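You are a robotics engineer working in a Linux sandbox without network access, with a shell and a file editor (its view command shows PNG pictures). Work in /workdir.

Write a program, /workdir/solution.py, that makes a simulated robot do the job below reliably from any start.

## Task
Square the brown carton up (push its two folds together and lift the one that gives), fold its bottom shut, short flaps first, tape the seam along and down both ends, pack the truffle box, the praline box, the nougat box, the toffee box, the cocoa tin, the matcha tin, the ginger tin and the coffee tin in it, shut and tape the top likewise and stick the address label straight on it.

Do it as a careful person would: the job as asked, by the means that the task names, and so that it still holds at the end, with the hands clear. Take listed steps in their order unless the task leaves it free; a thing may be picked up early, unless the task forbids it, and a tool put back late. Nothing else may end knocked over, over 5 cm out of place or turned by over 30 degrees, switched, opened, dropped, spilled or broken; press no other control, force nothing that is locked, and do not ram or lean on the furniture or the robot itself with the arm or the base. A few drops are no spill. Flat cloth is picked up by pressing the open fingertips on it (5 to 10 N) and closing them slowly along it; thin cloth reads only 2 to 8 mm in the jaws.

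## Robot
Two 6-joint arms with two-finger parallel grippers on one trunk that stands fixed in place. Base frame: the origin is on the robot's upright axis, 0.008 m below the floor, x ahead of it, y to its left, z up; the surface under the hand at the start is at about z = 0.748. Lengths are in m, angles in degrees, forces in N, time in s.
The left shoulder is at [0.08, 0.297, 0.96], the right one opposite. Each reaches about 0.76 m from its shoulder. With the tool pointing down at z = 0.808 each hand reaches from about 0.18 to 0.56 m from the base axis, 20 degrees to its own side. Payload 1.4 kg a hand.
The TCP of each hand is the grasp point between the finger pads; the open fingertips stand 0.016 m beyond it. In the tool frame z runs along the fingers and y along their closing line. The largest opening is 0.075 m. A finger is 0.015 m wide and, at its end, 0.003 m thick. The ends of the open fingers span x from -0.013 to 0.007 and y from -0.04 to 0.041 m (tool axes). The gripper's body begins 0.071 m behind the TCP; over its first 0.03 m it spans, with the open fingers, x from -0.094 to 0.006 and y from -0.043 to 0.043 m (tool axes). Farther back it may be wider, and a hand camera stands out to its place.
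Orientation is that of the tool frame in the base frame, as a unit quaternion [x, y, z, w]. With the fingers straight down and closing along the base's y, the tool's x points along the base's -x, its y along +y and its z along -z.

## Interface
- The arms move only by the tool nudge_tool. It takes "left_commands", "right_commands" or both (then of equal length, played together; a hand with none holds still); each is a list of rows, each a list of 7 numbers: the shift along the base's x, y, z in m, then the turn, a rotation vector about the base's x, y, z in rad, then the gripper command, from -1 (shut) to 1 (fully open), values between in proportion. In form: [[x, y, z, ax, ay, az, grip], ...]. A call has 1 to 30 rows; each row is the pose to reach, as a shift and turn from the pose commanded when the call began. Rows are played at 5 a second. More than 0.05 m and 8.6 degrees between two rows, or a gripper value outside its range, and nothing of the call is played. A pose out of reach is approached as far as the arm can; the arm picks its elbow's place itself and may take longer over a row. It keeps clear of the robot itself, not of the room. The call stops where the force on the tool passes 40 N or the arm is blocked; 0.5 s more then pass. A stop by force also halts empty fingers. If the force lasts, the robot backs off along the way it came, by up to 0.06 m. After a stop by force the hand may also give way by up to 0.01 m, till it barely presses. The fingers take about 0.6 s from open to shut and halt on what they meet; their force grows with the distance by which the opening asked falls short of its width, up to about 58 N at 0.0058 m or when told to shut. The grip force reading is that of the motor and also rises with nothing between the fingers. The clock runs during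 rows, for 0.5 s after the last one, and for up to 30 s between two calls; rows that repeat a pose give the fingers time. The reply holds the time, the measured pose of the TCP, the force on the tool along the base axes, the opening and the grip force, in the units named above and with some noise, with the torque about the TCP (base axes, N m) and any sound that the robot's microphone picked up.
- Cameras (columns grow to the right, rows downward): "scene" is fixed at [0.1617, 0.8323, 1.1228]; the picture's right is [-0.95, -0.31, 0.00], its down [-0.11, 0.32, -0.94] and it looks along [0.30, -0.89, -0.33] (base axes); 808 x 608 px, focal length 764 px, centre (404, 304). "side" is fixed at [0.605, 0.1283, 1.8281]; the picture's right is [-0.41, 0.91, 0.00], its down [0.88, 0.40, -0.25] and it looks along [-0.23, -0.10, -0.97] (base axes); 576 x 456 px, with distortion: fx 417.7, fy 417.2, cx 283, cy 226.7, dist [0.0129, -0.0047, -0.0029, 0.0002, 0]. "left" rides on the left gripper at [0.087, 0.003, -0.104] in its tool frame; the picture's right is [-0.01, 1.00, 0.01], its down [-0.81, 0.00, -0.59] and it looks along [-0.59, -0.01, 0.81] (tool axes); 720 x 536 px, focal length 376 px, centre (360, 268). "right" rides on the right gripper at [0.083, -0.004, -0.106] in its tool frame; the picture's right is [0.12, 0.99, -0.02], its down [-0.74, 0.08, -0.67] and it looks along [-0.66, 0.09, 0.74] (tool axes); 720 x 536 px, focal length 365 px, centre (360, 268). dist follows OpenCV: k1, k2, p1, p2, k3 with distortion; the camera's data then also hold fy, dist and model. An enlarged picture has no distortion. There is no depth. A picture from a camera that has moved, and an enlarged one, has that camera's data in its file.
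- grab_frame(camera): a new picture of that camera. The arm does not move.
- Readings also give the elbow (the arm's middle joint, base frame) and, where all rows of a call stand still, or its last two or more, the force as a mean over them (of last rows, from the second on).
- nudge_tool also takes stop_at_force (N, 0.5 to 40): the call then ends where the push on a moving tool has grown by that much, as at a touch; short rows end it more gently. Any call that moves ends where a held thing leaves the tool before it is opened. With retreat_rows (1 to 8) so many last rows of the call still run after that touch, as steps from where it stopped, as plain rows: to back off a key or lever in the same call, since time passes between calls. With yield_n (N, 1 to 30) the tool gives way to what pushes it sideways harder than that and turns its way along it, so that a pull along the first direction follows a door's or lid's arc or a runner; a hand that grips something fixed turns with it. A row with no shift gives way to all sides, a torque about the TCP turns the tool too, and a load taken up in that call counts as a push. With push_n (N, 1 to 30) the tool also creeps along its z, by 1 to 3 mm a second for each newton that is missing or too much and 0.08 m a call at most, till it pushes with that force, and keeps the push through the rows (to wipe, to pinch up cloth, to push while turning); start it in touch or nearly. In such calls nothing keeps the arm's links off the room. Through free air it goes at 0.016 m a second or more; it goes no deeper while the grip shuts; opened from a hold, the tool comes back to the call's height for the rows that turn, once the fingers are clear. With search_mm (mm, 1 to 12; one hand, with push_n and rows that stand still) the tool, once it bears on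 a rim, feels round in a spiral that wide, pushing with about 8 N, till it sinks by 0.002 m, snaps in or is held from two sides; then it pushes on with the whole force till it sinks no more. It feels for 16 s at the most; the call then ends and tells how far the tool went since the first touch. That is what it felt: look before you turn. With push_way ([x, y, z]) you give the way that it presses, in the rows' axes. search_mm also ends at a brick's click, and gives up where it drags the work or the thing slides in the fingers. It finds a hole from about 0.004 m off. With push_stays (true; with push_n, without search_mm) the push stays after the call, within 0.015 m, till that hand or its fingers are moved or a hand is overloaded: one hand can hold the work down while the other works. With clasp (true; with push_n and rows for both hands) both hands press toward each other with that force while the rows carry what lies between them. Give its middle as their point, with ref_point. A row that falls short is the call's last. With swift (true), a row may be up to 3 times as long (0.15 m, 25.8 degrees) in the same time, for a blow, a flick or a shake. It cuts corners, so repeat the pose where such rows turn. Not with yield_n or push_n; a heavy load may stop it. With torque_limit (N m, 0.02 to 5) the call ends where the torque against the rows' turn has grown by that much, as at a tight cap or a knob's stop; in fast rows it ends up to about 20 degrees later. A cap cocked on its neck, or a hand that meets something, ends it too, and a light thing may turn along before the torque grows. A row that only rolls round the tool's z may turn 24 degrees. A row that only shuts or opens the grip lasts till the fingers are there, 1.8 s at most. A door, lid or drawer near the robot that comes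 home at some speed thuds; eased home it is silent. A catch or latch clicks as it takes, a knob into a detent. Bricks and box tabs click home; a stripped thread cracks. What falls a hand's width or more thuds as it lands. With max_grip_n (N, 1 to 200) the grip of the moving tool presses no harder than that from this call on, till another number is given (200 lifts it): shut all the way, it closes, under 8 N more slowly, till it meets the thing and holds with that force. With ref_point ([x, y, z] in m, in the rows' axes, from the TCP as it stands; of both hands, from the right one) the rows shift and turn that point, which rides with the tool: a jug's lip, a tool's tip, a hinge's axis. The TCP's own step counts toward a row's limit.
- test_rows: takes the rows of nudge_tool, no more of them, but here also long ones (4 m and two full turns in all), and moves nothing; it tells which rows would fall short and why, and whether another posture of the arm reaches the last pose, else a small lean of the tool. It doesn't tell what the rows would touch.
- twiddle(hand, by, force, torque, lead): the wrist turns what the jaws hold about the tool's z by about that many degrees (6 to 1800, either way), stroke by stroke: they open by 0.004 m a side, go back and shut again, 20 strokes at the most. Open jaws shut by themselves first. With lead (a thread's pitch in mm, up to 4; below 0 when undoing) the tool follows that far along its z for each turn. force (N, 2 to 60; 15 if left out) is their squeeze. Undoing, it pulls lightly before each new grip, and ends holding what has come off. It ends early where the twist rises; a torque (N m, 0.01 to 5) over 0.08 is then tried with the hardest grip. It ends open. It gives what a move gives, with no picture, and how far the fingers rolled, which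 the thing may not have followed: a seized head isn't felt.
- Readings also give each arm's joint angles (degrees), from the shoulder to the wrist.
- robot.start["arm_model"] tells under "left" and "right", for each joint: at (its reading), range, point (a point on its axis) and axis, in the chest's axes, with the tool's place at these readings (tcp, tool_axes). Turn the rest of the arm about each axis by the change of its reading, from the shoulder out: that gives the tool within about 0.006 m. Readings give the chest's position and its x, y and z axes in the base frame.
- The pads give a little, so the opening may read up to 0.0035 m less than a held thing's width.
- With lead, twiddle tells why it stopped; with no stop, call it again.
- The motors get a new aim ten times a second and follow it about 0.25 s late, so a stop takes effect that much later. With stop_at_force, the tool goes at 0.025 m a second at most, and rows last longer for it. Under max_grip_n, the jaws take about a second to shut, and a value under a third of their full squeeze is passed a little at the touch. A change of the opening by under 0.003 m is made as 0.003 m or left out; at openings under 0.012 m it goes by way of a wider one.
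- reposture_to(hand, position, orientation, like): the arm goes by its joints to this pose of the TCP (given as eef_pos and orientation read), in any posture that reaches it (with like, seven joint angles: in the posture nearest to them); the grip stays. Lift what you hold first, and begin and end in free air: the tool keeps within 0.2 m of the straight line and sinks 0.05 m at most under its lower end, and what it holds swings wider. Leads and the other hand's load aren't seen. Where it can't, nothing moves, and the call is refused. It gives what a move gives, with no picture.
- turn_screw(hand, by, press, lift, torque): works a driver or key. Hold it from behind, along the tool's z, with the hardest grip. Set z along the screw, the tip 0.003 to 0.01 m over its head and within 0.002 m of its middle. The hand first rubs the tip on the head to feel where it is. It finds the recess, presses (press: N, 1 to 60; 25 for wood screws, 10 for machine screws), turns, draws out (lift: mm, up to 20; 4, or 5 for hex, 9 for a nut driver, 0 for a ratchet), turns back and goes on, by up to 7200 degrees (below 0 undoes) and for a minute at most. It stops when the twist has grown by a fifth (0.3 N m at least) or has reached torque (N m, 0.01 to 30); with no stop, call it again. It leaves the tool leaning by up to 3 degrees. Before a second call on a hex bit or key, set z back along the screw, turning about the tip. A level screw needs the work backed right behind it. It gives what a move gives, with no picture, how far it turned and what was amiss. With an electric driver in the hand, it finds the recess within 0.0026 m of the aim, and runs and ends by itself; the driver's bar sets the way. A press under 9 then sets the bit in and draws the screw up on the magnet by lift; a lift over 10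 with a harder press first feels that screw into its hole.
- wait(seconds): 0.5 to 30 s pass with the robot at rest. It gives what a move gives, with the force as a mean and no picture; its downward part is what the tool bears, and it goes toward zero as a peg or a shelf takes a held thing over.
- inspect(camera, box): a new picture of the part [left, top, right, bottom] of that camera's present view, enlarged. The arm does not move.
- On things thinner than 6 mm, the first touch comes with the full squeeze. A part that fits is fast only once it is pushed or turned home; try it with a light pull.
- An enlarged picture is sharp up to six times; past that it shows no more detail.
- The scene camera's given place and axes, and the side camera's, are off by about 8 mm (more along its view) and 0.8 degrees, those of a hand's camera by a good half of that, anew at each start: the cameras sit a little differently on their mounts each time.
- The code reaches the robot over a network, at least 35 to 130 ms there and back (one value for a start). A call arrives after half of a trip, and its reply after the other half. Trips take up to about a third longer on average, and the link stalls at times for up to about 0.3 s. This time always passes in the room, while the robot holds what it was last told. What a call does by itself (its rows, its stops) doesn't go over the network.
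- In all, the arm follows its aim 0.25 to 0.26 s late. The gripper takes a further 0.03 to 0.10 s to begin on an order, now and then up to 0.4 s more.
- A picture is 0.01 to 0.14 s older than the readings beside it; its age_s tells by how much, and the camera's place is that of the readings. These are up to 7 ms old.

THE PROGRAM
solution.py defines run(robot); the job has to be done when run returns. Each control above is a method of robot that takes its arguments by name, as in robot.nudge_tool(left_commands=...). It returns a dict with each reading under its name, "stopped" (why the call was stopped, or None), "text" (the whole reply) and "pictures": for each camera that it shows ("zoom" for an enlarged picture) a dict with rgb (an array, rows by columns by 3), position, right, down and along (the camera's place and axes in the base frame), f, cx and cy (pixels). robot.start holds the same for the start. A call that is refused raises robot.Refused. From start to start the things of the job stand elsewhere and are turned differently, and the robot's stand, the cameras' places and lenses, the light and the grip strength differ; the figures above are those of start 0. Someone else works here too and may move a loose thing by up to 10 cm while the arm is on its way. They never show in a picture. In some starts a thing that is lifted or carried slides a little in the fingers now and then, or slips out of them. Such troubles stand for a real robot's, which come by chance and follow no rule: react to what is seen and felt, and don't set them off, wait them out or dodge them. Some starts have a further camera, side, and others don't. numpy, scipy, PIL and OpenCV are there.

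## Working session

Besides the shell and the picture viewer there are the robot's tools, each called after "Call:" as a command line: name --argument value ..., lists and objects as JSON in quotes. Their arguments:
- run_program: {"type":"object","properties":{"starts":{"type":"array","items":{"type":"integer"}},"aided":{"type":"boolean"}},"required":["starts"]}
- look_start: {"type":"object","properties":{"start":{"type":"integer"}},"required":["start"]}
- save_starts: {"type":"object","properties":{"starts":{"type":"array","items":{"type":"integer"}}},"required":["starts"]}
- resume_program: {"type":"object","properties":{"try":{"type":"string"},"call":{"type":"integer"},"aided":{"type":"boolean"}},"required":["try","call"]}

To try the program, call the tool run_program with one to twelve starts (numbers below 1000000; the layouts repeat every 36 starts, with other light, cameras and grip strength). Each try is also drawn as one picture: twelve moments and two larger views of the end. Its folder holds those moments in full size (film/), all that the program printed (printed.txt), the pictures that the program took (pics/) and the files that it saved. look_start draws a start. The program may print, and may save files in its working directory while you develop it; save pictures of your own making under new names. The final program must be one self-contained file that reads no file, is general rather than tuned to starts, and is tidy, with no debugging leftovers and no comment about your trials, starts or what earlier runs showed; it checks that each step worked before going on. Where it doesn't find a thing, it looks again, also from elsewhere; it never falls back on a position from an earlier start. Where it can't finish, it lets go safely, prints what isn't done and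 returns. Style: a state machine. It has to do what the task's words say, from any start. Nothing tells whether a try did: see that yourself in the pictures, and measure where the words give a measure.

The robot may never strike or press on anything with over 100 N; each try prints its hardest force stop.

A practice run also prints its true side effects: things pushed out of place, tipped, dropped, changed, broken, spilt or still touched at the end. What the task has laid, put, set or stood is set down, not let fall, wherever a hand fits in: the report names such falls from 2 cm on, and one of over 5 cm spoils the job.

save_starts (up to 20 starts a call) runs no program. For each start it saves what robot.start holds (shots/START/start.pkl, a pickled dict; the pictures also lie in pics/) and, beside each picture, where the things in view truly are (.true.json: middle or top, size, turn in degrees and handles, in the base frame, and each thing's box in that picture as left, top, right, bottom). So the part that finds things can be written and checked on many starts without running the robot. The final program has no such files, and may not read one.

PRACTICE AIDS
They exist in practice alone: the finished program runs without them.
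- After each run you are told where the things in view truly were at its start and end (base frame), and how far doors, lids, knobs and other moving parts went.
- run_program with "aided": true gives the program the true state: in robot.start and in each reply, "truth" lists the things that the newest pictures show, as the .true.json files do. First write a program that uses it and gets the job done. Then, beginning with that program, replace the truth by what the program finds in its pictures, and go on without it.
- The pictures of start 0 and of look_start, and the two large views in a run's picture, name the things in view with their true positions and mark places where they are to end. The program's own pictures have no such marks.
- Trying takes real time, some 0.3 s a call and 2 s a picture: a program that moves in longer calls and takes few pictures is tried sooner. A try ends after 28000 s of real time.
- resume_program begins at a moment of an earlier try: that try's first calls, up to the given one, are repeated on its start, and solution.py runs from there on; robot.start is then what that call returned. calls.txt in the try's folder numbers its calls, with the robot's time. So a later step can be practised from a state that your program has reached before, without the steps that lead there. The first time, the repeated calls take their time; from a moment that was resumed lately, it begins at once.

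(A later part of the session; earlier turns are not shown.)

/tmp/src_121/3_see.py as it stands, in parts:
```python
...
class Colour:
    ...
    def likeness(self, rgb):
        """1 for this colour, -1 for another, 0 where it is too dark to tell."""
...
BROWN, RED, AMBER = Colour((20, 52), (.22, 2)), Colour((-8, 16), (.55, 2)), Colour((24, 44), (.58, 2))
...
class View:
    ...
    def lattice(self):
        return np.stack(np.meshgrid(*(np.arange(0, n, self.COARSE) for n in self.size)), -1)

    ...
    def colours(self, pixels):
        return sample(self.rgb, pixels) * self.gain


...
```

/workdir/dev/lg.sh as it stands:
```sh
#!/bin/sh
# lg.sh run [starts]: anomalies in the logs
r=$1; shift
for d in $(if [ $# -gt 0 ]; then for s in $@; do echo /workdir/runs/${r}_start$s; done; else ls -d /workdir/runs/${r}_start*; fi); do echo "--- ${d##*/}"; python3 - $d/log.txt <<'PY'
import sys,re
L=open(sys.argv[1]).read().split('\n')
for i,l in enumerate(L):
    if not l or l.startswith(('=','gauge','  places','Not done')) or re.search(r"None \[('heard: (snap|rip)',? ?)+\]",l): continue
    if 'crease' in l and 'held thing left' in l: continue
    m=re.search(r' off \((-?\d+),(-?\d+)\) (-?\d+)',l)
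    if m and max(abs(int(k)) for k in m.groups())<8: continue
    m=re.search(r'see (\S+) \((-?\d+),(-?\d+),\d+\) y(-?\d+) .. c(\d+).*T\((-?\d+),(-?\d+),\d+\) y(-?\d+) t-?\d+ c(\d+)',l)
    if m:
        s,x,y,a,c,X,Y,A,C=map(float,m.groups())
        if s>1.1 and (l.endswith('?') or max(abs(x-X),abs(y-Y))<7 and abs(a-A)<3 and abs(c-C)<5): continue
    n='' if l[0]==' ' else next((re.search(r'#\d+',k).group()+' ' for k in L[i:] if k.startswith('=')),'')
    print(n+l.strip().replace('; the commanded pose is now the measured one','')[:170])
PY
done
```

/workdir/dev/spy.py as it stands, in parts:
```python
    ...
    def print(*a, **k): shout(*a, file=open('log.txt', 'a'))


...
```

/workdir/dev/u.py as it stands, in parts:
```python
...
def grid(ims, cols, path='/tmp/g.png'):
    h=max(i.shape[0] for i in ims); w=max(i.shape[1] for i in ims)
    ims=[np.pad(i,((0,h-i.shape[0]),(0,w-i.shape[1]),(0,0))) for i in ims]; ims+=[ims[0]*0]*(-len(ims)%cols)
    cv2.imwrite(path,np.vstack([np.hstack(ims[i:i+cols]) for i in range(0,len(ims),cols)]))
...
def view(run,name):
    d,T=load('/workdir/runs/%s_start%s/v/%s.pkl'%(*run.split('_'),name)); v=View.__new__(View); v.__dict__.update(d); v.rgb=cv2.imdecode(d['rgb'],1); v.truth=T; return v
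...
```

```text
truly, at the start (base frame, m): brown carton middle [0.409, 0.085, 0.734], turned -81.0 degrees; truffle box middle [0.626, 0.345, 0.75], turned 70.0 degrees; brown carton inside top [0.365, 0.078, 0.816], turned -81.0 degrees; praline box middle [0.269, 0.316, 0.75], turned 162.0 degrees; nougat box middle [0.471, 0.382, 0.75], turned 169.0 degrees; toffee box middle [0.553, 0.255, 0.75], turned 14.0 degrees; cocoa tin middle [0.37, 0.435, 0.751], turned -123.0 degrees; matcha tin middle [0.364, 0.245, 0.751], turned -71.0 degrees; ginger tin middle [0.467, 0.528, 0.751], turned 21.0 degrees; coffee tin middle [0.461, 0.279, 0.751], turned 153.0 degrees; address label middle [0.402, -0.404, 0.808], turned -118.0 degrees; brown carton front bottom flap middle [0.319, 0.07, 0.734], turned to 0.0 degrees (shut 90.0, open 0.0); brown carton left bottom flap middle [0.317, 0.106, 0.741], turned to 0.0 degrees (shut 90.0, open 0.0); brown carton back bottom flap middle [0.344, -0.087, 0.744], turned to 0.0 degrees (shut 90.0, open 0.0); brown carton left wall middle [0.403, 0.12, 0.741], turned to 2.0 degrees (shut 90.0, open 0.0); brown carton right bottom flap middle [0.354, -0.121, 0.737], turned to -0.0 degrees (shut 90.0, open 0.0)
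truly, at the end (base frame, m): brown carton middle [0.347, -0.113, 0.785], turned 152.0 degrees; truffle box middle [0.334, -0.076, 0.757], turned 153.0 degrees; brown carton inside top [0.386, -0.041, 0.74], turned 152.0 degrees; praline box middle [0.386, 0.023, 0.756], turned -118.0 degrees; nougat box middle [0.378, -0.101, 0.756], turned 63.0 degrees; toffee box middle [0.43, -0.001, 0.757], turned -27.0 degrees; cocoa tin middle [0.403, -0.051, 0.757], turned -151.0 degrees; matcha tin middle [0.359, -0.029, 0.757], turned 75.0 degrees; ginger tin middle [0.367, -0.08, 0.793], turned 34.0 degrees; coffee tin middle [0.397, -0.007, 0.793], turned 97.0 degrees; address label middle [0.357, -0.078, 0.837], turned -118.0 degrees; label feeder middle [0.431, -0.42, 0.77], turned -118.0 degrees; brown carton front top flap middle [0.366, -0.077, 0.835], turned to 90.3 degrees (shut 90.0, open 0.0); red tape gun middle [0.542, -0.233, 0.761], turned -11.0 degrees; brown carton left top flap middle [0.449, -0.077, 0.828], turned to 95.8 degrees (shut 90.0, open 0.0)
truly, parts that move: brown carton front bottom flap turns from 90 (shut) to 0 (open) degrees: 0 at the start, 0 to 90.4 on the way, 90 at the end; brown carton left bottom flap turns from 90 (shut) to 0 (open) degrees: 0 at the start, -0.6 to 162.6 on the way, 89.7 at the end; brown carton back bottom flap turns from 90 (shut) to 0 (open) degrees: 0 at the start, -11.8 to 90.3 on the way, 90 at the end; brown carton left wall turns from 90 (shut) to 0 (open) degrees: 2 at the start, 2 to 135 on the way, 87.6 at the end; brown carton right bottom flap turns from 90 (shut) to 0 (open) degrees: -0 at the start, -0 to 157.6 on the way, 89.7 at the end; brown carton back wall turns from 90 (shut) to 0 (open)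 degrees: 178 at the start, 85.9 to 178 on the way, 92.4 at the end; brown carton back top flap turns from 90 (shut) to 0 (open) degrees: 0 at the start, -15.4 to 90.5 on the way, 90.4 at the end; brown carton left top flap turns from 90 (shut) to 0 (open) degrees: 0 at the start, -2.8 to 164.1 on the way, 95.8 at the end
done 7 {('square', 0, 0): 1} 1004

start 400: the program ran to its end; ended at 1756 s after 1042 calls; force stops 0; side effects: none; picture: runs/123_start400/film.png
truly, at the start (base frame, m): brown carton middle [0.301, 0.094, 0.746], turned -84.0 degrees; truffle box middle [0.481, 0.352, 0.762], turned -178.0 degrees; brown carton inside top [0.256, 0.089, 0.828], turned -84.0 degrees; praline box middle [0.505, 0.199, 0.762], turned -62.0 degrees; nougat box middle [0.338, 0.275, 0.762], turned -19.0 degrees; toffee box middle [0.587, 0.025, 0.762], turned 1.0 degrees; cocoa tin middle [0.219, 0.486, 0.763], turned -165.0 degrees; matcha tin middle [0.244, 0.326, 0.763], turned 145.0 degrees; ginger tin middle [0.319, 0.452, 0.763], turned -37.0 degrees; coffee tin middle [0.584, 0.222, 0.763], turned 26.0 degrees; address label middle [0.561, -0.49, 0.819], turned -95.0 degrees; brown carton back wall middle [0.318, -0.065, 0.756], turned to 178.0 degrees (shut 90.0, open 0.0); brown carton back bottom flap middle [0.227, -0.075, 0.756], turned to 0.0 degrees (shut 90.0, open 0.0); brown carton front bottom flap middle [0.21, 0.084, 0.746], turned to 0.0 degrees (shut 90.0, open 0.0); brown carton left wall middle [0.297, 0.129, 0.753], turned to 2.0 degrees (shut 90.0, open 0.0); brown carton left bottom flap middle [0.21, 0.12, 0.753], turned to 0.0 degrees (shut 90.0, open 0.0)
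truly, at the end (base frame, m): brown carton middle [0.401, -0.157, 0.797], turned 136.0 degrees; truffle box middle [0.512, -0.073, 0.768], turned 48.0 degrees; brown carton inside top [0.458, -0.099, 0.752], turned 136.0 degrees; praline box middle [0.401, -0.12, 0.768], turned 47.0 degrees; nougat box middle [0.437, -0.154, 0.768], turned -133.0 degrees; toffee box middle [0.476, -0.039, 0.768], turned 138.0 degrees; cocoa tin middle [0.429, -0.129, 0.805], turned -19.0 degrees; matcha tin middle [0.438, -0.08, 0.769], turned -144.0 degrees; ginger tin middle [0.475, -0.113, 0.769], turned -145.0 degrees; coffee tin middle [0.484, -0.074, 0.805], turned -40.0 degrees; address label middle [0.425, -0.131, 0.849], turned 47.0 degrees; red tape gun middle [0.489, -0.315, 0.773], turned 23.0 degrees; brown carton front top flap middle [0.429, -0.128, 0.847], turned to 90.4 degrees (shut 90.0, open 0.0); label feeder middle [0.594, -0.492, 0.782], turned -95.0 degrees; brown carton left top flap middle [0.51, -0.151, 0.838], turned to 98.3 degrees (shut 90.0, open 0.0); brown carton left wall middle [0.54, -0.178, 0.797], turned to 87.6 degrees (shut 90.0, open 0.0)
truly, parts that move: brown carton back wall turns from 90 (shut) to 0 (open) degrees: 178 at the start, 86.2 to 178 on the way, 92.4 at the end; brown carton back bottom flap turns from 90 (shut) to 0 (open) degrees: 0 at the start, -15.3 to 90.3 on the way, 90 at the end; brown carton front bottom flap turns from 90 (shut) to 0 (open) degrees: 0 at the start, 0 to 90.3 on the way, 90 at the end; brown carton left wall turns from 90 (shut) to 0 (open) degrees: 2 at the start, 2 to 135 on the way, 87.6 at the end; brown carton left bottom flap turns from 90 (shut) to 0 (open) degrees: 0 at the start, 0 to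 159.1 on the way, 89.7 at the end; brown carton right wall turns from 90 (shut) to 0 (open) degrees: 2 at the start, 2 to 130.8 on the way, 87.6 at the end; brown carton right bottom flap turns from 90 (shut) to 0 (open) degrees: -0 at the start, -0.1 to 155.8 on the way, 89.7 at the end; brown carton right top flap turns from 90 (shut) to 0 (open) degrees: -0 at the start, -0 to 162 on the way, 93.8 at the end
done 7 {('prepare', 0, 0): 1, ('stand', 0, 0): 1, ('pack', 3, 0): 1} 1042

start 401: the program ran to its end; ended at 1809 s after 1052 calls; force stops 0; side effects: none; picture: runs/123_start401/film.png
truly, at the start (base frame, m): brown carton middle [0.413, 0.124, 0.743], turned -80.0 degrees; truffle box middle [0.667, 0.134, 0.759], turned -105.0 degrees; brown carton inside top [0.369, 0.117, 0.824], turned -80.0 degrees; praline box middle [0.439, 0.347, 0.759], turned 172.0 degrees; nougat box middle [0.626, 0.333, 0.759], turned -166.0 degrees; toffee box middle [0.535, 0.306, 0.759], turned 132.0 degrees; cocoa tin middle [0.518, 0.44, 0.759], turned -21.0 degrees; matcha tin middle [0.344, 0.298, 0.759], turned -44.0 degrees; ginger tin middle [0.368, 0.441, 0.759], turned -100.0 degrees; coffee tin middle [0.568, 0.549, 0.759], turned -145.0 degrees; address label middle [0.431, -0.444, 0.816], turned -85.0 degrees; brown carton back bottom flap middle [0.35, -0.049, 0.752], turned to 0.0 degrees (shut 90.0, open 0.0); brown carton right bottom flap middle [0.36, -0.083, 0.746], turned to -0.0 degrees (shut 90.0, open 0.0); brown carton front bottom flap middle [0.323, 0.109, 0.743], turned to 0.0 degrees (shut 90.0, open 0.0); brown carton back wall middle [0.44, -0.033, 0.752], turned to 178.0 degrees (shut 90.0, open 0.0); brown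 carton left bottom flap middle [0.321, 0.144, 0.749], turned to 0.0 degrees (shut 90.0, open 0.0)
truly, at the end (base frame, m): brown carton middle [0.48, -0.054, 0.793], turned -57.0 degrees; truffle box middle [0.473, -0.089, 0.765], turned 123.0 degrees; praline box middle [0.351, -0.108, 0.765], turned -147.0 degrees; nougat box middle [0.446, -0.047, 0.765], turned -56.0 degrees; toffee box middle [0.377, -0.15, 0.765], turned 33.0 degrees; cocoa tin middle [0.381, -0.132, 0.801], turned -37.0 degrees; matcha tin middle [0.401, -0.079, 0.765], turned 78.0 degrees; ginger tin middle [0.425, -0.121, 0.765], turned -157.0 degrees; coffee tin middle [0.449, -0.077, 0.801], turned 77.0 degrees; address label middle [0.377, -0.12, 0.846], turned 33.0 degrees; label feeder middle [0.464, -0.441, 0.778], turned -85.0 degrees; brown carton right top flap middle [0.453, -0.166, 0.837], turned to 94.1 degrees (shut 90.0, open 0.0); brown carton back top flap middle [0.38, -0.126, 0.844], turned to 90.3 degrees (shut 90.0, open 0.0); brown carton back wall middle [0.346, -0.148, 0.793], turned to 92.4 degrees (shut 90.0, open 0.0); brown carton right wall middle [0.476, -0.199, 0.793], turned to 87.6 degrees (shut 90.0, open 0.0); red tape gun middle [0.544, -0.276, 0.77], turned 2.0 degrees
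truly, parts that move: brown carton back bottom flap turns from 90 (shut) to 0 (open) degrees: 0 at the start, -13.1 to 90.3 on the way, 90 at the end; brown carton right bottom flap turns from 90 (shut) to 0 (open) degrees: -0 at the start, -0.1 to 156.8 on the way, 89.7 at the end; brown carton front bottom flap turns from 90 (shut) to 0 (open) degrees: 0 at the start, 0 to 90.4 on the way, 90 at the end; brown carton back wall turns from 90 (shut) to 0 (open) degrees: 178 at the start, 85.5 to 178 on the way, 92.4 at the end; brown carton left bottom flap turns from 90 (shut) to 0 (open) degrees: 0 at the start, -0.6 to 161.5 on the way, 89.7 at the end; brown carton right wall turns from 90 (shut) to 0 (open) degrees: 2 at the start, 2 to 135 on the way, 87.6 at the end; brown carton right top flap turns from 90 (shut) to 0 (open) degrees: -0 at the start, -1.4 to 162.6 on the way, 94.1 at the end; brown carton left wall turns from 90 (shut) to 0 (open) degrees: 2 at the start, 2 to 135 on the way, 87.6 at the end
done 7 {('prepare', 0, 0): 1, ('gather', 3, 0): 1, ('pack', 3, 7): 1} 1052

start 402: the program ran to its end; ended at 1912 s after 1125 calls; force stops 0; side effects: none; picture: runs/123_start402/film.png
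truly, at the start (base frame, m): brown carton middle [0.475, 0.042, 0.732], turned -93.0 degrees; truffle box middle [0.378, 0.253, 0.749], turned 99.0 degrees; brown carton inside top [0.43, 0.044, 0.814], turned -93.0 degrees; praline box middle [0.463, 0.225, 0.749], turned 119.0 degrees; nougat box middle [0.461, 0.378, 0.749], turned 124.0 degrees; toffee box middle [0.684, 0.054, 0.749], turned 64.0 degrees; cocoa tin middle [0.732, 0.276, 0.749], turned -48.0 degrees; matcha tin middle [0.421, 0.498, 0.749], turned -51.0 degrees; ginger tin middle [0.646, 0.256, 0.749], turned -78.0 degrees; coffee tin middle [0.509, 0.304, 0.749], turned 39.0 degrees; address label middle [0.41, -0.496, 0.806], turned -57.0 degrees; label feeder middle [0.438, -0.479, 0.768], turned -57.0 degrees; brown carton left bottom flap middle [0.389, 0.081, 0.739], turned to 0.0 degrees (shut 90.0, open 0.0); brown carton front bottom flap middle [0.383, 0.047, 0.732], turned to 0.0 degrees (shut 90.0, open 0.0); brown carton right bottom flap middle [0.377, -0.148, 0.735], turned to -0.0 degrees (shut 90.0, open 0.0); brown carton left wall middle [0.476, 0.077, 0.739], turned to 2.0 degrees (shut 90.0, open 0.0)
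truly, at the end (base frame, m): brown carton middle [0.561, -0.062, 0.783], turned -46.0 degrees; truffle box middle [0.482, -0.179, 0.754], turned 45.0 degrees; brown carton inside top [0.503, -0.119, 0.739], turned -46.0 degrees; praline box middle [0.447, -0.143, 0.755], turned -135.0 degrees; nougat box middle [0.563, -0.1, 0.755], turned 45.0 degrees; toffee box middle [0.528, -0.064, 0.754], turned 135.0 degrees; cocoa tin middle [0.487, -0.1, 0.755], turned 84.0 degrees; ginger tin middle [0.522, -0.135, 0.755], turned -126.0 degrees; coffee tin middle [0.534, -0.092, 0.791], turned -36.0 degrees; address label middle [0.477, -0.156, 0.836], turned 44.0 degrees; label feeder middle [0.438, -0.479, 0.768], turned -57.0 degrees; brown carton back wall middle [0.448, -0.18, 0.783], turned to 91.9 degrees (shut 90.0, open 0.0); brown carton back top flap middle [0.477, -0.152, 0.834], turned to 90.2 degrees (shut 90.0, open 0.0); red tape gun middle [0.556, -0.308, 0.76], turned -5.0 degrees; brown carton right top flap middle [0.557, -0.177, 0.83], turned to 90.0 degrees (shut 90.0, open 0.0); brown carton right wall middle [0.586, -0.205, 0.783], turned to 88.1 degrees (shut 90.0, open 0.0)
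truly, parts that move: brown carton left bottom flap turns from 90 (shut) to 0 (open) degrees: 0 at the start, -0.2 to 157.6 on the way, 89.7 at the end; brown carton front bottom flap turns from 90 (shut) to 0 (open) degrees: 0 at the start, 0 to 90.3 on the way, 90 at the end; brown carton right bottom flap turns from 90 (shut) to 0 (open) degrees: -0 at the start, -0 to 153.7 on the way, 89.7 at the end; brown carton left wall turns from 90 (shut) to 0 (open) degrees: 2 at the start, 2 to 135 on the way, 88.1 at the end; brown carton back bottom flap turns from 90 (shut) to 0 (open) degrees: 0 at the start, -12.1 to 90.3 on the way, 90 at the end; brown carton back wall turns from 90 (shut) to 0 (open) degrees: 178 at the start, 85.4 to 178 on the way, 91.9 at the end; brown carton right wall turns from 90 (shut) to 0 (open) degrees: 2 at the start, 2 to 129.6 on the way, 88.1 at the end; brown carton left top flap turns from 90 (shut) to 0 (open) degrees: 0 at the start, -0.8 to 160.1 on the way, 93.8 at the end
done 7 {('prepare', 0, 0): 2, ('pack', 3, 6): 2} 1125

start 403: the program ran to its end; ended at 1706 s after 985 calls; force stops 0; side effects: none; picture: runs/123_start403/film.png
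truly, at the start (base frame, m): brown carton middle [0.381, -0.001, 0.742], turned -94.0 degrees; truffle box middle [0.674, 0.153, 0.758], turned 167.0 degrees; brown carton inside top [0.336, 0.002, 0.824], turned -94.0 degrees; praline box middle [0.503, 0.156, 0.758], turned -96.0 degrees; nougat box middle [0.436, 0.255, 0.758], turned -73.0 degrees; toffee box middle [0.352, 0.26, 0.758], turned 101.0 degrees; cocoa tin middle [0.524, 0.266, 0.759], turned -10.0 degrees; matcha tin middle [0.577, 0.128, 0.759], turned -74.0 degrees; ginger tin middle [0.581, 0.327, 0.759], turned -170.0 degrees; coffee tin middle [0.663, 0.321, 0.759], turned 106.0 degrees; address label middle [0.433, -0.543, 0.815], turned -126.0 degrees; brown carton front bottom flap middle [0.29, 0.005, 0.742], turned to 0.0 degrees (shut 90.0, open 0.0); brown carton left bottom flap middle [0.296, 0.04, 0.749], turned to 0.0 degrees (shut 90.0, open 0.0); brown carton back bottom flap middle [0.278, -0.154, 0.752], turned to 0.0 degrees (shut 90.0, open 0.0); brown carton left wall middle [0.383, 0.034, 0.749], turned to 2.0 degrees (shut 90.0, open 0.0); brown carton right bottom flap middle [0.28, -0.189, 0.745], turned to -0.0 degrees (shut 90.0, open 0.0)
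truly, at the end (base frame, m): brown carton middle [0.536, -0.067, 0.793], turned -67.0 degrees; truffle box middle [0.503, -0.055, 0.764], turned -156.0 degrees; praline box middle [0.522, -0.102, 0.764], turned 115.0 degrees; nougat box middle [0.418, -0.145, 0.764], turned -157.0 degrees; toffee box middle [0.399, -0.099, 0.765], turned -157.0 degrees; cocoa tin middle [0.498, -0.085, 0.801], turned -168.0 degrees; matcha tin middle [0.452, -0.079, 0.765], turned 37.0 degrees; ginger tin middle [0.425, -0.121, 0.801], turned 176.0 degrees; coffee tin middle [0.47, -0.125, 0.765], turned 46.0 degrees; address label middle [0.422, -0.114, 0.845], turned 24.0 degrees; red tape gun middle [0.429, -0.364, 0.769], turned -17.0 degrees; label feeder middle [0.459, -0.562, 0.778], turned -126.0 degrees; brown carton right top flap middle [0.489, -0.173, 0.837], turned to 93.2 degrees (shut 90.0, open 0.0); brown carton right wall middle [0.506, -0.209, 0.793], turned to 87.6 degrees (shut 90.0, open 0.0); brown carton back top flap middle [0.425, -0.12, 0.843], turned to 90.3 degrees (shut 90.0, open 0.0); brown carton back wall middle [0.387, -0.136, 0.793], turned to 92.4 degrees (shut 90.0, open 0.0)
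truly, parts that move: brown carton front bottom flap turns from 90 (shut) to 0 (open) degrees: 0 at the start, 0 to 90.4 on the way, 90.2 at the end; brown carton left bottom flap turns from 90 (shut) to 0 (open) degrees: 0 at the start, 0 to 161.1 on the way, 89.7 at the end; brown carton back bottom flap turns from 90 (shut) to 0 (open) degrees: 0 at the start, -10.3 to 90.3 on the way, 90 at the end; brown carton left wall turns from 90 (shut) to 0 (open) degrees: 2 at the start, 2 to 135 on the way, 87.6 at the end; brown carton right bottom flap turns from 90 (shut) to 0 (open) degrees: -0 at the start, -0.3 to 154.1 on the way, 89.7 at the end; brown carton back wall turns from 90 (shut) to 0 (open) degrees: 178 at the start, 86.5 to 178 on the way, 92.4 at the end; brown carton right wall turns from 90 (shut) to 0 (open) degrees: 2 at the start, 2 to 127.7 on the way, 87.6 at the end; brown carton back top flap turns from 90 (shut) to 0 (open) degrees: 0 at the start, -8.8 to 90.4 on the way, 90.3 at the end
done 7 {} 985

start 404: the program ran to its end; ended at 159 s after 151 calls; force stops 0; side effects: none; picture: runs/123_start404/film.png
truly, at the start (base frame, m): brown carton middle [0.399, 0.064, 0.74], turned -88.0 degrees; truffle box middle [0.6, 0.08, 0.756], turned -122.0 degrees; brown carton inside top [0.354, 0.063, 0.821], turned -88.0 degrees; praline box middle [0.437, 0.244, 0.756], turned 19.0 degrees; nougat box middle [0.423, 0.346, 0.756], turned 177.0 degrees; toffee box middle [0.564, 0.366, 0.756], turned -136.0 degrees; cocoa tin middle [0.559, 0.254, 0.756], turned 16.0 degrees; matcha tin middle [0.376, 0.425, 0.756], turned -114.0 degrees; ginger tin middle [0.499, 0.442, 0.756], turned -62.0 degrees; coffee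 tin middle [0.357, 0.261, 0.756], turned -71.0 degrees; address label middle [0.607, -0.438, 0.813], turned -118.0 degrees; brown carton front bottom flap middle [0.308, 0.061, 0.74], turned to 0.0 degrees (shut 90.0, open 0.0); brown carton back bottom flap middle [0.313, -0.099, 0.749], turned to 0.0 degrees (shut 90.0, open 0.0); brown carton left bottom flap middle [0.31, 0.096, 0.746], turned to 0.0 degrees (shut 90.0, open 0.0); brown carton right bottom flap middle [0.318, -0.134, 0.742], turned to -0.0 degrees (shut 90.0, open 0.0); brown carton back wall middle [0.404, -0.096, 0.749], turned to 178.0 degrees (shut 90.0, open 0.0)
truly, at the end (base frame, m): brown carton middle [0.399, 0.064, 0.74], turned -88.0 degrees; truffle box middle [0.6, 0.08, 0.756], turned -122.0 degrees; brown carton inside top [0.354, 0.063, 0.821], turned -88.0 degrees; praline box middle [0.437, 0.244, 0.756], turned 19.0 degrees; nougat box middle [0.423, 0.346, 0.756], turned 177.0 degrees; toffee box middle [0.564, 0.366, 0.756], turned -136.0 degrees; cocoa tin middle [0.559, 0.254, 0.756], turned 16.0 degrees; matcha tin middle [0.376, 0.425, 0.756], turned -114.0 degrees; ginger tin middle [0.499, 0.442, 0.756], turned -62.0 degrees; coffee tin middle [0.357, 0.261, 0.756], turned -71.0 degrees; address label middle [0.607, -0.438, 0.813], turned -118.0 degrees; brown carton right bottom flap middle [0.318, -0.134, 0.742], turned to -0.0 degrees (shut 90.0, open 0.0); brown carton back bottom flap middle [0.313, -0.099, 0.749], turned to 0.0 degrees (shut 90.0, open 0.0); brown carton left bottom flap middle [0.31, 0.096, 0.746], turned to 0.0 degrees (shut 90.0, open 0.0); brown carton left wall middle [0.398, 0.099, 0.746], turned to 2.0 degrees (shut 90.0, open 0.0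); brown carton right wall middle [0.405, -0.131, 0.742], turned to 2.0 degrees (shut 90.0, open 0.0)
truly, parts that move: brown carton front bottom flap turns from 90 (shut) to 0 (open) degrees: 0 at the start, 0 to 0 on the way, 0 at the end; brown carton back bottom flap turns from 90 (shut) to 0 (open) degrees: 0 at the start, 0 to 0 on the way, 0 at the end; brown carton left bottom flap turns from 90 (shut) to 0 (open) degrees: 0 at the start, 0 to 0 on the way, 0 at the end; brown carton right bottom flap turns from 90 (shut) to 0 (open) degrees: -0 at the start, -0 to -0 on the way, -0 at the end; brown carton back wall turns from 90 (shut) to 0 (open) degrees: 178 at the start, 178 to 178 on the way, 178 at the end; brown carton right wall turns from 90 (shut) to 0 (open) degrees: 2 at the start, 2 to 2 on the way, 2 at the end; brown carton back top flap turns from 90 (shut) to 0 (open) degrees: 0 at the start, 0 to 0 on the way, 0 at the end; brown carton right top flap turns from 90 (shut) to 0 (open) degrees: -0 at the start, -0 to -0 on the way, -0 at the end
done 0 {('survey', 0, 0): 5} 151

start 405: the program ran to its end; ended at 1867 s after 1079 calls; force stops 0; side effects: none; picture: runs/123_start405/film.png
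truly, at the start (base frame, m): brown carton middle [0.42, -0.068, 0.752], turned -89.0 degrees; truffle box middle [0.556, 0.215, 0.768], turned -83.0 degrees; brown carton inside top [0.375, -0.069, 0.833], turned -89.0 degrees; praline box middle [0.283, 0.191, 0.768], turned -64.0 degrees; nougat box middle [0.386, 0.247, 0.768], turned -11.0 degrees; toffee box middle [0.472, 0.273, 0.768], turned -108.0 degrees; cocoa tin middle [0.586, 0.105, 0.768], turned -71.0 degrees; matcha tin middle [0.595, -0.035, 0.768], turned 12.0 degrees; ginger tin middle [0.509, 0.153, 0.768], turned -55.0 degrees; coffee tin middle [0.303, 0.121, 0.768], turned 131.0 degrees; address label middle [0.215, -0.587, 0.825], turned -122.0 degrees; red tape gun middle [0.327, -0.419, 0.779], turned -21.0 degrees; label feeder middle [0.243, -0.604, 0.787], turned -122.0 degrees; brown carton right bottom flap middle [0.337, -0.265, 0.754], turned to -0.0 degrees (shut 90.0, open 0.0); brown carton back bottom flap middle [0.333, -0.23, 0.761], turned to 0.0 degrees (shut 90.0, open 0.0); brown carton right wall middle [0.425, -0.264, 0.754], turned to 2.0 degrees (shut 90.0, open 0.0)
truly, at the end (base frame, m): brown carton middle [0.326, 0.01, 0.802], turned 89.0 degrees; truffle box middle [0.35, -0.011, 0.774], turned 179.0 degrees; brown carton inside top [0.408, 0.008, 0.758], turned 89.0 degrees; praline box middle [0.465, 0.034, 0.774], turned 89.0 degrees; nougat box middle [0.351, 0.038, 0.774], turned 179.0 degrees; toffee box middle [0.464, -0.016, 0.774], turned 179.0 degrees; cocoa tin middle [0.409, 0.036, 0.774], turned 21.0 degrees; matcha tin middle [0.41, -0.013, 0.774], turned -83.0 degrees; ginger tin middle [0.365, 0.007, 0.81], turned 12.0 degrees; coffee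 tin middle [0.452, 0.01, 0.81], turned 170.0 degrees; address label middle [0.365, 0.012, 0.855], turned -3.0 degrees; red tape gun middle [0.344, -0.429, 0.779], turned -37.0 degrees; label feeder middle [0.243, -0.604, 0.787], turned -122.0 degrees; brown carton right wall middle [0.41, 0.128, 0.802], turned to 87.7 degrees (shut 90.0, open 0.0); brown carton right top flap middle [0.411, 0.087, 0.846], turned to 94.0 degrees (shut 90.0, open 0.0); brown carton left wall middle [0.405, -0.106, 0.802], turned to 87.7 degrees (shut 90.0, open 0.0)
truly, parts that move: brown carton right bottom flap turns from 90 (shut) to 0 (open) degrees: -0 at the start, -0 to 161.4 on the way, 89.7 at the end; brown carton back bottom flap turns from 90 (shut) to 0 (open) degrees: 0 at the start, -17.4 to 90.3 on the way, 90 at the end; brown carton right wall turns from 90 (shut) to 0 (open) degrees: 2 at the start, 2 to 134.4 on the way, 87.7 at the end; brown carton front bottom flap turns from 90 (shut) to 0 (open) degrees: 0 at the start, -0.4 to 90.3 on the way, 90 at the end; brown carton left bottom flap turns from 90 (shut) to 0 (open) degrees: 0 at the start, 0 to 152.7 on the way, 89.7 at the end; brown carton back wall turns from 90 (shut) to 0 (open) degrees: 178 at the start, 45.6 to 178 on the way, 92.4 at the end; brown carton left wall turns from 90 (shut) to 0 (open) degrees: 2 at the start, 2 to 127.3 on the way, 87.7 at the end; brown carton back top flap turns from 90 (shut) to 0 (open) degrees: 0 at the start, -0.6 to 90.4 on the way, 90.3 at the end
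done 7 {('tape', 2, 0): 2, ('tape', 5, 8): 1} 1079

start 407: the program ran to its end; ended at 1672 s after 988 calls; force stops 0; side effects: none; picture: runs/123_start407/film.png
truly, at the start (base frame, m): brown carton middle [0.445, 0.038, 0.742], turned -58.0 degrees; truffle box middle [0.548, 0.347, 0.759], turned -94.0 degrees; brown carton inside top [0.407, 0.015, 0.824], turned -58.0 degrees; praline box middle [0.689, 0.426, 0.759], turned -59.0 degrees; nougat box middle [0.347, 0.268, 0.759], turned 143.0 degrees; toffee box middle [0.678, 0.21, 0.759], turned 73.0 degrees; cocoa tin middle [0.502, 0.237, 0.759], turned -22.0 degrees; matcha tin middle [0.703, 0.059, 0.759], turned 21.0 degrees; ginger tin middle [0.473, 0.487, 0.759], turned 123.0 degrees; coffee tin middle [0.608, 0.159, 0.759], turned 38.0 degrees; address label middle [0.676, -0.488, 0.816], turned -64.0 degrees; brown carton left bottom flap middle [0.352, 0.022, 0.749], turned to 0.0 degrees (shut 90.0, open 0.0); brown carton front bottom flap middle [0.367, -0.01, 0.742], turned to 0.0 degrees (shut 90.0, open 0.0); brown carton left wall middle [0.426, 0.068, 0.749], turned to 2.0 degrees (shut 90.0, open 0.0); brown carton back bottom flap middle [0.451, -0.146, 0.752], turned to 0.0 degrees (shut 90.0, open 0.0); brown carton right bottom flap middle [0.473, -0.174, 0.745], turned to -0.0 degrees (shut 90.0, open 0.0)
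truly, at the end (base frame, m): brown carton middle [0.533, -0.07, 0.793], turned -44.0 degrees; truffle box middle [0.455, -0.187, 0.764], turned 137.0 degrees; brown carton inside top [0.477, -0.129, 0.748], turned -44.0 degrees; praline box middle [0.42, -0.152, 0.765], turned 47.0 degrees; nougat box middle [0.5, -0.072, 0.765], turned -134.0 degrees; toffee box middle [0.535, -0.108, 0.765], turned -43.0 degrees; cocoa tin middle [0.45, -0.16, 0.801], turned -15.0 degrees; matcha tin middle [0.495, -0.147, 0.765], turned -25.0 degrees; ginger tin middle [0.506, -0.099, 0.801], turned -59.0 degrees; coffee tin middle [0.462, -0.111, 0.765], turned 173.0 degrees; address label middle [0.447, -0.164, 0.846], turned 46.0 degrees; brown carton back wall middle [0.424, -0.192, 0.793], turned to 92.4 degrees (shut 90.0, open 0.0); brown carton back top flap middle [0.453, -0.163, 0.844], turned to 90.3 degrees (shut 90.0, open 0.0); brown carton right top flap middle [0.533, -0.185, 0.839], turned to 91.1 degrees (shut 90.0, open 0.0); brown carton right wall middle [0.563, -0.212, 0.793], turned to 87.6 degrees (shut 90.0, open 0.0); brown carton back bottom flap middle [0.453, -0.163, 0.742], turned to 90.0 degrees (shut 90.0, open 0.0)
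truly, parts that move: brown carton left bottom flap turns from 90 (shut) to 0 (open) degrees: 0 at the start, 0 to 158 on the way, 89.7 at the end; brown carton front bottom flap turns from 90 (shut) to 0 (open) degrees: 0 at the start, -0.5 to 90.4 on the way, 90 at the end; brown carton left wall turns from 90 (shut) to 0 (open) degrees: 2 at the start, 2 to 129.2 on the way, 87.6 at the end; brown carton back bottom flap turns from 90 (shut) to 0 (open) degrees: 0 at the start, -17 to 90.4 on the way, 90 at the end; brown carton right bottom flap turns from 90 (shut) to 0 (open) degrees: -0 at the start, -0.6 to 162.6 on the way, 89.8 at the end; brown carton back wall turns from 90 (shut) to 0 (open) degrees: 178 at the start, 85.5 to 178 on the way, 92.4 at the end; brown carton left top flap turns from 90 (shut) to 0 (open) degrees: 0 at the start, -0.9 to 160.3 on the way, 90.7 at the end; brown carton right wall turns from 90 (shut) to 0 (open) degrees: 2 at the start, 2 to 135 on the way, 87.6 at the end
done 7 {('prepare', 0, 0): 1, ('pack', 3, 1): 1} 988

start 408: the program ran to its end; ended at 1855 s after 1083 calls; force stops 0; side effects: none; picture: runs/123_start408/film.png
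truly, at the start (base frame, m): brown carton middle [0.379, 0.053, 0.742], turned -83.0 degrees; truffle box middle [0.455, 0.445, 0.759], turned -166.0 degrees; brown carton inside top [0.335, 0.047, 0.824], turned -83.0 degrees; praline box middle [0.591, 0.024, 0.759], turned -43.0 degrees; nougat box middle [0.401, 0.324, 0.759], turned -133.0 degrees; toffee box middle [0.54, 0.26, 0.759], turned 123.0 degrees; cocoa tin middle [0.328, 0.31, 0.759], turned -127.0 degrees; matcha tin middle [0.279, 0.258, 0.759], turned -133.0 degrees; ginger tin middle [0.392, 0.237, 0.759], turned -34.0 degrees; coffee tin middle [0.254, 0.455, 0.759], turned -88.0 degrees; address label middle [0.4, -0.512, 0.816], turned -47.0 degrees; label feeder middle [0.424, -0.489, 0.778], turned -47.0 degrees; red tape gun middle [0.478, -0.292, 0.77], turned -8.0 degrees; brown carton right bottom flap middle [0.315, -0.151, 0.745], turned to -0.0 degrees (shut 90.0, open 0.0); brown carton left bottom flap middle [0.288, 0.077, 0.749], turned to 0.0 degrees (shut 90.0, open 0.0); brown carton left wall middle [0.375, 0.088, 0.749], turned to 2.0 degrees (shut 90.0, open 0.0)
truly, at the end (base frame, m): brown carton middle [0.536, -0.038, 0.793], turned -43.0 degrees; truffle box middle [0.543, -0.079, 0.765], turned 137.0 degrees; brown carton inside top [0.481, -0.098, 0.749], turned -43.0 degrees; praline box middle [0.507, -0.045, 0.764], turned 47.0 degrees; nougat box middle [0.431, -0.121, 0.765], turned -44.0 degrees; toffee box middle [0.465, -0.157, 0.765], turned 46.0 degrees; cocoa tin middle [0.508, -0.115, 0.765], turned -169.0 degrees; matcha tin middle [0.46, -0.134, 0.801], turned -84.0 degrees; ginger tin middle [0.515, -0.073, 0.801], turned -97.0 degrees; coffee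 tin middle [0.473, -0.079, 0.765], turned -9.0 degrees; address label middle [0.451, -0.128, 0.846], turned 47.0 degrees; label feeder middle [0.424, -0.489, 0.778], turned -47.0 degrees; red tape gun middle [0.47, -0.304, 0.77], turned -24.0 degrees; brown carton back wall middle [0.429, -0.162, 0.793], turned to 92.3 degrees (shut 90.0, open 0.0); brown carton back top flap middle [0.457, -0.132, 0.844], turned to 90.3 degrees (shut 90.0, open 0.0); brown carton right top flap middle [0.537, -0.153, 0.837], turned to 94.4 degrees (shut 90.0, open 0.0)
truly, parts that move: brown carton right bottom flap turns from 90 (shut) to 0 (open) degrees: -0 at the start, -0 to 157.8 on the way, 89.7 at the end; brown carton left bottom flap turns from 90 (shut) to 0 (open) degrees: 0 at the start, -0.4 to 151.2 on the way, 89.7 at the end; brown carton left wall turns from 90 (shut) to 0 (open) degrees: 2 at the start, 2 to 129.4 on the way, 87.7 at the end; brown carton back bottom flap turns from 90 (shut) to 0 (open) degrees: 0 at the start, -12.6 to 90.3 on the way, 90 at the end; brown carton back wall turns from 90 (shut) to 0 (open) degrees: 178 at the start, 85.1 to 178 on the way, 92.3 at the end; brown carton right wall turns from 90 (shut) to 0 (open) degrees: 2 at the start, 2 to 135 on the way, 87.7 at the end; brown carton front bottom flap turns from 90 (shut) to 0 (open) degrees: 0 at the start, -0.6 to 90.3 on the way, 90 at the end; brown carton back top flap turns from 90 (shut) to 0 (open) degrees: 0 at the start, 0 to 90.4 on the way, 90.3 at the end
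done 7 {('square', 0, 0): 1, ('pack', 3, 3): 1, ('pack', 3, 4): 1} 1083
```

```bash
cd /workdir; dev/lg.sh 123 | grep -v "bare 0\|slip (\| see \|held thing left" | cut -c1-200; head -40 runs/123_start404/log.txt | cut -c1-200; sed -n 125,176p src/7_cell.py
```

```text
--- 123_start396
#407 MOVED cocoa tin by (-6,10,0)
#1043 return_gun: the tape gun slipped from the jaws
#1078 return_gun: the tape gun was not where it had been
The carton is packed, taped and labelled.
--- 123_start397
#659 pack: something lies where the ginger tin is to go
The carton is packed, taped and labelled.
--- 123_start398
#88 coffee tin off (10,-3) 0
#363 tape gun off (-9,0) -1
#431 ginger tin off (8,-0) 0
#447 truffle box off (9,1) -1
#472 coffee tin off (8,-2) 0
#585 praline box off (8,3) -0
#650 nougat box off (8,3) -1
#733 cocoa tin off (8,2) 0
#926 tape gun off (-10,0) -1
#1015 label feeder off (-8,1) -3
The carton is packed, taped and labelled.
--- 123_start399
#103 square: the folds did not give
The carton is packed, taped and labelled.
--- 123_start400
#100 prepare: something lies where the toffee box is to go
#124 MOVED nougat box by (83,15,-1)
#183 CONF 1.06 (302,66,75) y-82 LY c64 f-0/-6/-0/-2 | T(309,67,77) y-85 t0 c66 f-0/0/0/0?
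#183 stand: the carton has shifted
#515 pack: the toffee box slipped from the jaws
#534 MOVED toffee box by (-11,-4,-1)
#563 praline box off (8,3) -1
The carton is packed, taped and labelled.
--- 123_start401
#51 prepare: the matcha tin was not where it had been
!! 162 carry_toward.unpinch out of reach ["right hand out of reach, approached as far as the arm can: row 1 (row 1: the arm can't tak"]
#403 gather: the coffee tin slipped from the jaws
#707 pack: the cocoa tin slipped from the jaws
#726 MOVED cocoa tin by (-12,-4,-2)
The carton is packed, taped and labelled.
--- 123_start402
#78 prepare: the tape gun slipped from the jaws
#97 MOVED matcha tin by (71,63,-0)
#105 prepare: the tape gun was not where it had been
#719 pack: something lies where the coffee tin is to go
#769 pack: something lies where the coffee tin is to go
The carton is packed, taped and labelled.
--- 123_start403
The carton is packed, taped and labelled.
--- 123_start404
#44 survey: the pictures of the flat carton do not agree
#66 survey: the flat carton is not in sight
#86 survey: the flat carton is not in sight
#106 survey: the flat carton is not in sight
#151 survey: the pictures of the flat carton do not agree
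--- 123_start405
#47 cocoa tin off (13,-6) 0
#62 matcha tin off (11,-11) 0
#299 tape: the tape gun was not where it had been
#330 tape: the tape gun was not where it had been
#572 truffle box off (11,-2) 0
#915 tape: the tape gun slid in the jaws
The carton is packed, taped and labelled.
--- 123_start407
#78 prepare: the matcha tin slipped from the jaws
#481 pack: the praline box has shifted
The carton is packed, taped and labelled.
--- 123_start408
#100 square: the folds did not give
#593 pack: something lies where the toffee box is to go
!! 662 stow.shove None ['the left forearm leant on something, up to 4 N']
#677 pack: the matcha tin was not where it had been
The carton is packed, taped and labelled.
survey: the pictures of the flat carton do not agree
= survey -> draw_back #44 48s cpu5
= draw_back -> survey #47 58s cpu5
survey: the flat carton is not in sight
= survey -> draw_back #66 75s cpu6
= draw_back -> survey #67 78s cpu6
survey: the flat carton is not in sight
= survey -> draw_back #86 91s cpu7
= draw_back -> survey #87 94s cpu7
survey: the flat carton is not in sight
= survey -> draw_back #106 108s cpu8
= draw_back -> survey #107 110s cpu8
survey: the pictures of the flat carton do not agree
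= survey -> draw_back #151 158s cpu13
Not done: squaring the carton, folding its bottom, taping its bottom, packing the goods, folding its top, taping its top, sticking the label on.
        return (self.table.inside(CELLS) > -.03) & (sum(view.shows(points, view.project(points)) for view in views) > min(len(views) - 1, 1))

    def find(self, thing, views, allowed=True):
        """Seek a thing on the table. A good is sought where nothing else stands."""
        allowed = allowed & (self.table.inside(CELLS) > -.03)
        if isinstance(thing, Good):
            allowed &= self.in_sight(views, .02)
            for block in [block for other in self.loose() if other.name != thing.name for block in other.blocks()]:
                allowed &= block.distance(CELLS + Z * (self.table.z + .02)) > .012
        return thing.find(views, self.table.z, allowed)

    def tour(self, arm, target):
        """Pictures of a point from four sides."""
        for q in spread(self.viewpoints(arm, target, (.32, .4), self.blocks()), arm.q, 4):
            self.move(arm, arm.chain.pose(q), Arm.FULL)
            yield self.peer(arm)

    def review_goods(self):
        """Look the goods over, and follow those that have got elsewhere."""
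        goods, self.unknown = [thing for thing in self.loose() if thing is not self.gun], []
        views = [*self.tour(self.left, np.mean([good.pose.p for good in goods], 0)), self.peer()] if goods else []
        for good in goods:
            trial, near = copy(good), np.linalg.norm((CELLS - good.pose.p)[..., :2], axis=2) < .14
            if (trial.refine(views, good.pose) or self.find(trial, views, near)) and norm(trial.pose.p - good.pose.p) > .01:
                good.pose, good.lying = trial.pose, trial.lying

    def search(self, thing, arm, around):
        """Look for a thing from several sides, around a point and then on toward the carton."""
        views = []
        for target in np.linspace(around, self.carton.foot, 3, endpoint=False):
            for view in self.tour(arm, target):
                views += [view] if views else [view, self.peer()]
                if len(views) > 2 and self.find(thing, views):
                    return
            thing.upset = True
        raise Trouble(f'the {thing.name} is not to be found')

    def relocate(self, thing, arm, guess):
        """Measure a thing from a hand, and search for it if it is not near a guess. Tells whether it was."""
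        thing.pose = guess
        there = thing.refine([self.peer(arm)], guess)
        if not there:
            self.search(thing, arm, guess.p)
        return there

    def confirm(self, thing, arm):
        """Measure a thing from the hand that is about to take it. Returns how it lies against where it was thought to."""
        thought = thing.pose
        check(self.relocate(thing, arm, thought), f'the {thing.name} was not where it had been')
        check(norm(thing.pose.p - thought.p) < .015 and angle(thing.pose.R, thought.R) < 12, f'the {thing.name} has shifted')
        return thing.pose @ thought.inv()
```

```bash
cd /workdir; sed -n 1,36p src/3_see.py; sed -n 88,150p src/3_see.py; dev/q <<'E'
from u import *
d='/workdir/runs/123_start404/v/'
N=sorted((f[:-4] for f in os.listdir(d) if int(f[:-5])<=20),key=lambda k:int(k[:-1]))
ims=[]
for k in N[:12]:
    v=view('123_404',k); L=v.lattice(); b=BROWN.likeness(v.colours(L))
    im=cv2.resize(v.rgb[:,:,::-1],(240,180)); m=cv2.resize(np.clip(b*127+127,0,255).astype(np.uint8),(240,180))
    ims+=[im,cv2.cvtColor(m,cv2.COLOR_GRAY2BGR)]; print(k,np.round(1/v.gain),end='; ')
grid(ims,8)
E
```

```text
# ---------------------------------------------------------------- pictures

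def chroma(rgb):
    logs = np.log(rgb + 6)
    return np.stack([logs[..., 0] - logs[..., 1], logs[..., 2] - logs[..., 1]], -1)


def sample(image, pixels):
    rows = pixels.reshape(len(pixels), -1, 2).astype(np.float32)
    return cv2.remap(image, rows, None, cv2.INTER_LINEAR, borderMode=cv2.BORDER_REPLICATE).reshape(pixels.shape[:-1] + image.shape[2:])


class Colour:
    """Ranges of hue (degrees), of strength (0 to 1) and of lightness (the table's is 1)."""

    def __init__(self, hue=None, strength=(-1, 2), light=(-1, 9)):
        self.hue, self.strength, self.light = hue, strength, light

    def likeness(self, rgb):
        """1 for this colour, -1 for another, 0 where it is too dark to tell."""
        hue, strength, light = np.moveaxis(cv2.cvtColor(rgb.reshape(len(rgb), -1, 3), cv2.COLOR_RGB2HSV).reshape(rgb.shape), -1, 0)
        alike = np.minimum(np.minimum(strength - self.strength[0], self.strength[1] - strength) / .06,
                           np.minimum(light - self.light[0], self.light[1] - light) / .06)
        if self.hue is None:
            return np.clip(alike, -1, 1)
        alike = np.minimum(alike, ((self.hue[1] - self.hue[0]) / 2 - np.abs(wrap(hue - sum(self.hue) / 2))) / 4)
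        return np.clip(alike, -1, 1) * np.clip((light - .15) / .15, np.where(alike > 0, .4, 0), 1).astype(np.float32)


BROWN, RED, AMBER = Colour((20, 52), (.22, 2)), Colour((-8, 16), (.55, 2)), Colour((24, 44), (.58, 2))
NAVY, DARK = Colour((195, 235), (.12, 2), (-1, .8)), Colour(light=(-1, .55))
WHITE, CREAM = Colour(None, (-1, .15), (1.1, 9)), Colour(None, (-1, .3), (1.1, 9))


        q = (points - pose.p) @ pose.R
        return q[..., :2] / np.maximum(q[..., 2:], .002) * self.f + self.centre

    def rays(self, pixels, pose=None):
        flat_rays = (pixels - self.centre) / self.f
        return np.concatenate([flat_rays, np.ones_like(flat_rays[..., :1])], -1) @ (pose or self.pose).R.T

    def shows(self, points, pixels):
        """Which points lie in the picture and are not covered."""
        inside = ((pixels >= 3) & (pixels <= self.size - 4)).all(-1)
        column, row = np.moveaxis(np.rint(np.where(inside[..., None], pixels, 0) / self.COARSE - .1).astype(int), -1, 0)
        return inside & (self.covered[row, column] > np.linalg.norm(points - self.pose.p, axis=-1))

    def colours(self, pixels):
        return sample(self.rgb, pixels) * self.gain


# ---------------------------------------------------------------- seeking things on the table

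CELL = .005
CELLS = np.moveaxis(np.mgrid[20:220, -180:160, :1][..., 0], 0, -1) * CELL


def votes(views, colour, height):
    """A map of the table: how much the pictures agree on this colour at this height."""
    points, total, count = CELLS + Z * height, 0, .5
    for view in views:
        pixels = view.project(points)
        seen = view.shows(points, pixels)
        total, count = total + colour.likeness(view.colours(pixels)) * seen, count + seen
    return (total / count).astype(np.float32)


def seek(probes, yaws, allowed=True):
    """The place, turn and score at which probes (a map, points, a weight) add up to most."""
    best = (None, 0, -np.inf)
    for yaw in yaws:
        score = 0
        for table, points, weight in probes:
            cells = np.rint(np.asarray(points)[:, :2] @ rot(Z, yaw)[:2, :2].T / CELL).astype(int)
            n = np.abs(cells).max()
            kernel = np.zeros((2 * n + 1, 2 * n + 1), np.float32)
            np.add.at(kernel, tuple(cells.T + n), weight / len(cells))
            score = score + cv2.filter2D(table, -1, kernel, borderType=cv2.BORDER_CONSTANT)
        score = np.where(allowed, score, -9)
        cell = np.unravel_index(score.argmax(), score.shape)
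        if score[cell] > best[2]:
            best = (CELLS[cell], yaw, float(score[cell]))
    return best


def oblong(x0, x1, y0, y1):
    return np.array([(x0, y0), (x1, y0), (x1, y1), (x0, y1)])


def disc(x, y, radius, n=20):
    return np.array([(x + radius * cos(a), y + radius * sin(a)) for a in np.arange(n) * 360 / n])


def line(a, b):
    return np.linspace(a, b, int(math.dist(a, b) / CELL) + 1, endpoint=False)


2l [175. 172. 181.]; 3r [144. 144. 151.]; 5l [179. 177. 186.]; 6r [188. 186. 191.]; 8l [170. 168. 177.]; 9r [229. 226. 229.]; 11l [175. 171. 180.]; 12r [219. 217. 220.]; 14l [181. 176. 185.]; 15r [210. 208. 211.]; 17l [184. 179. 188.]; 18r [196. 195. 198.]; 
```

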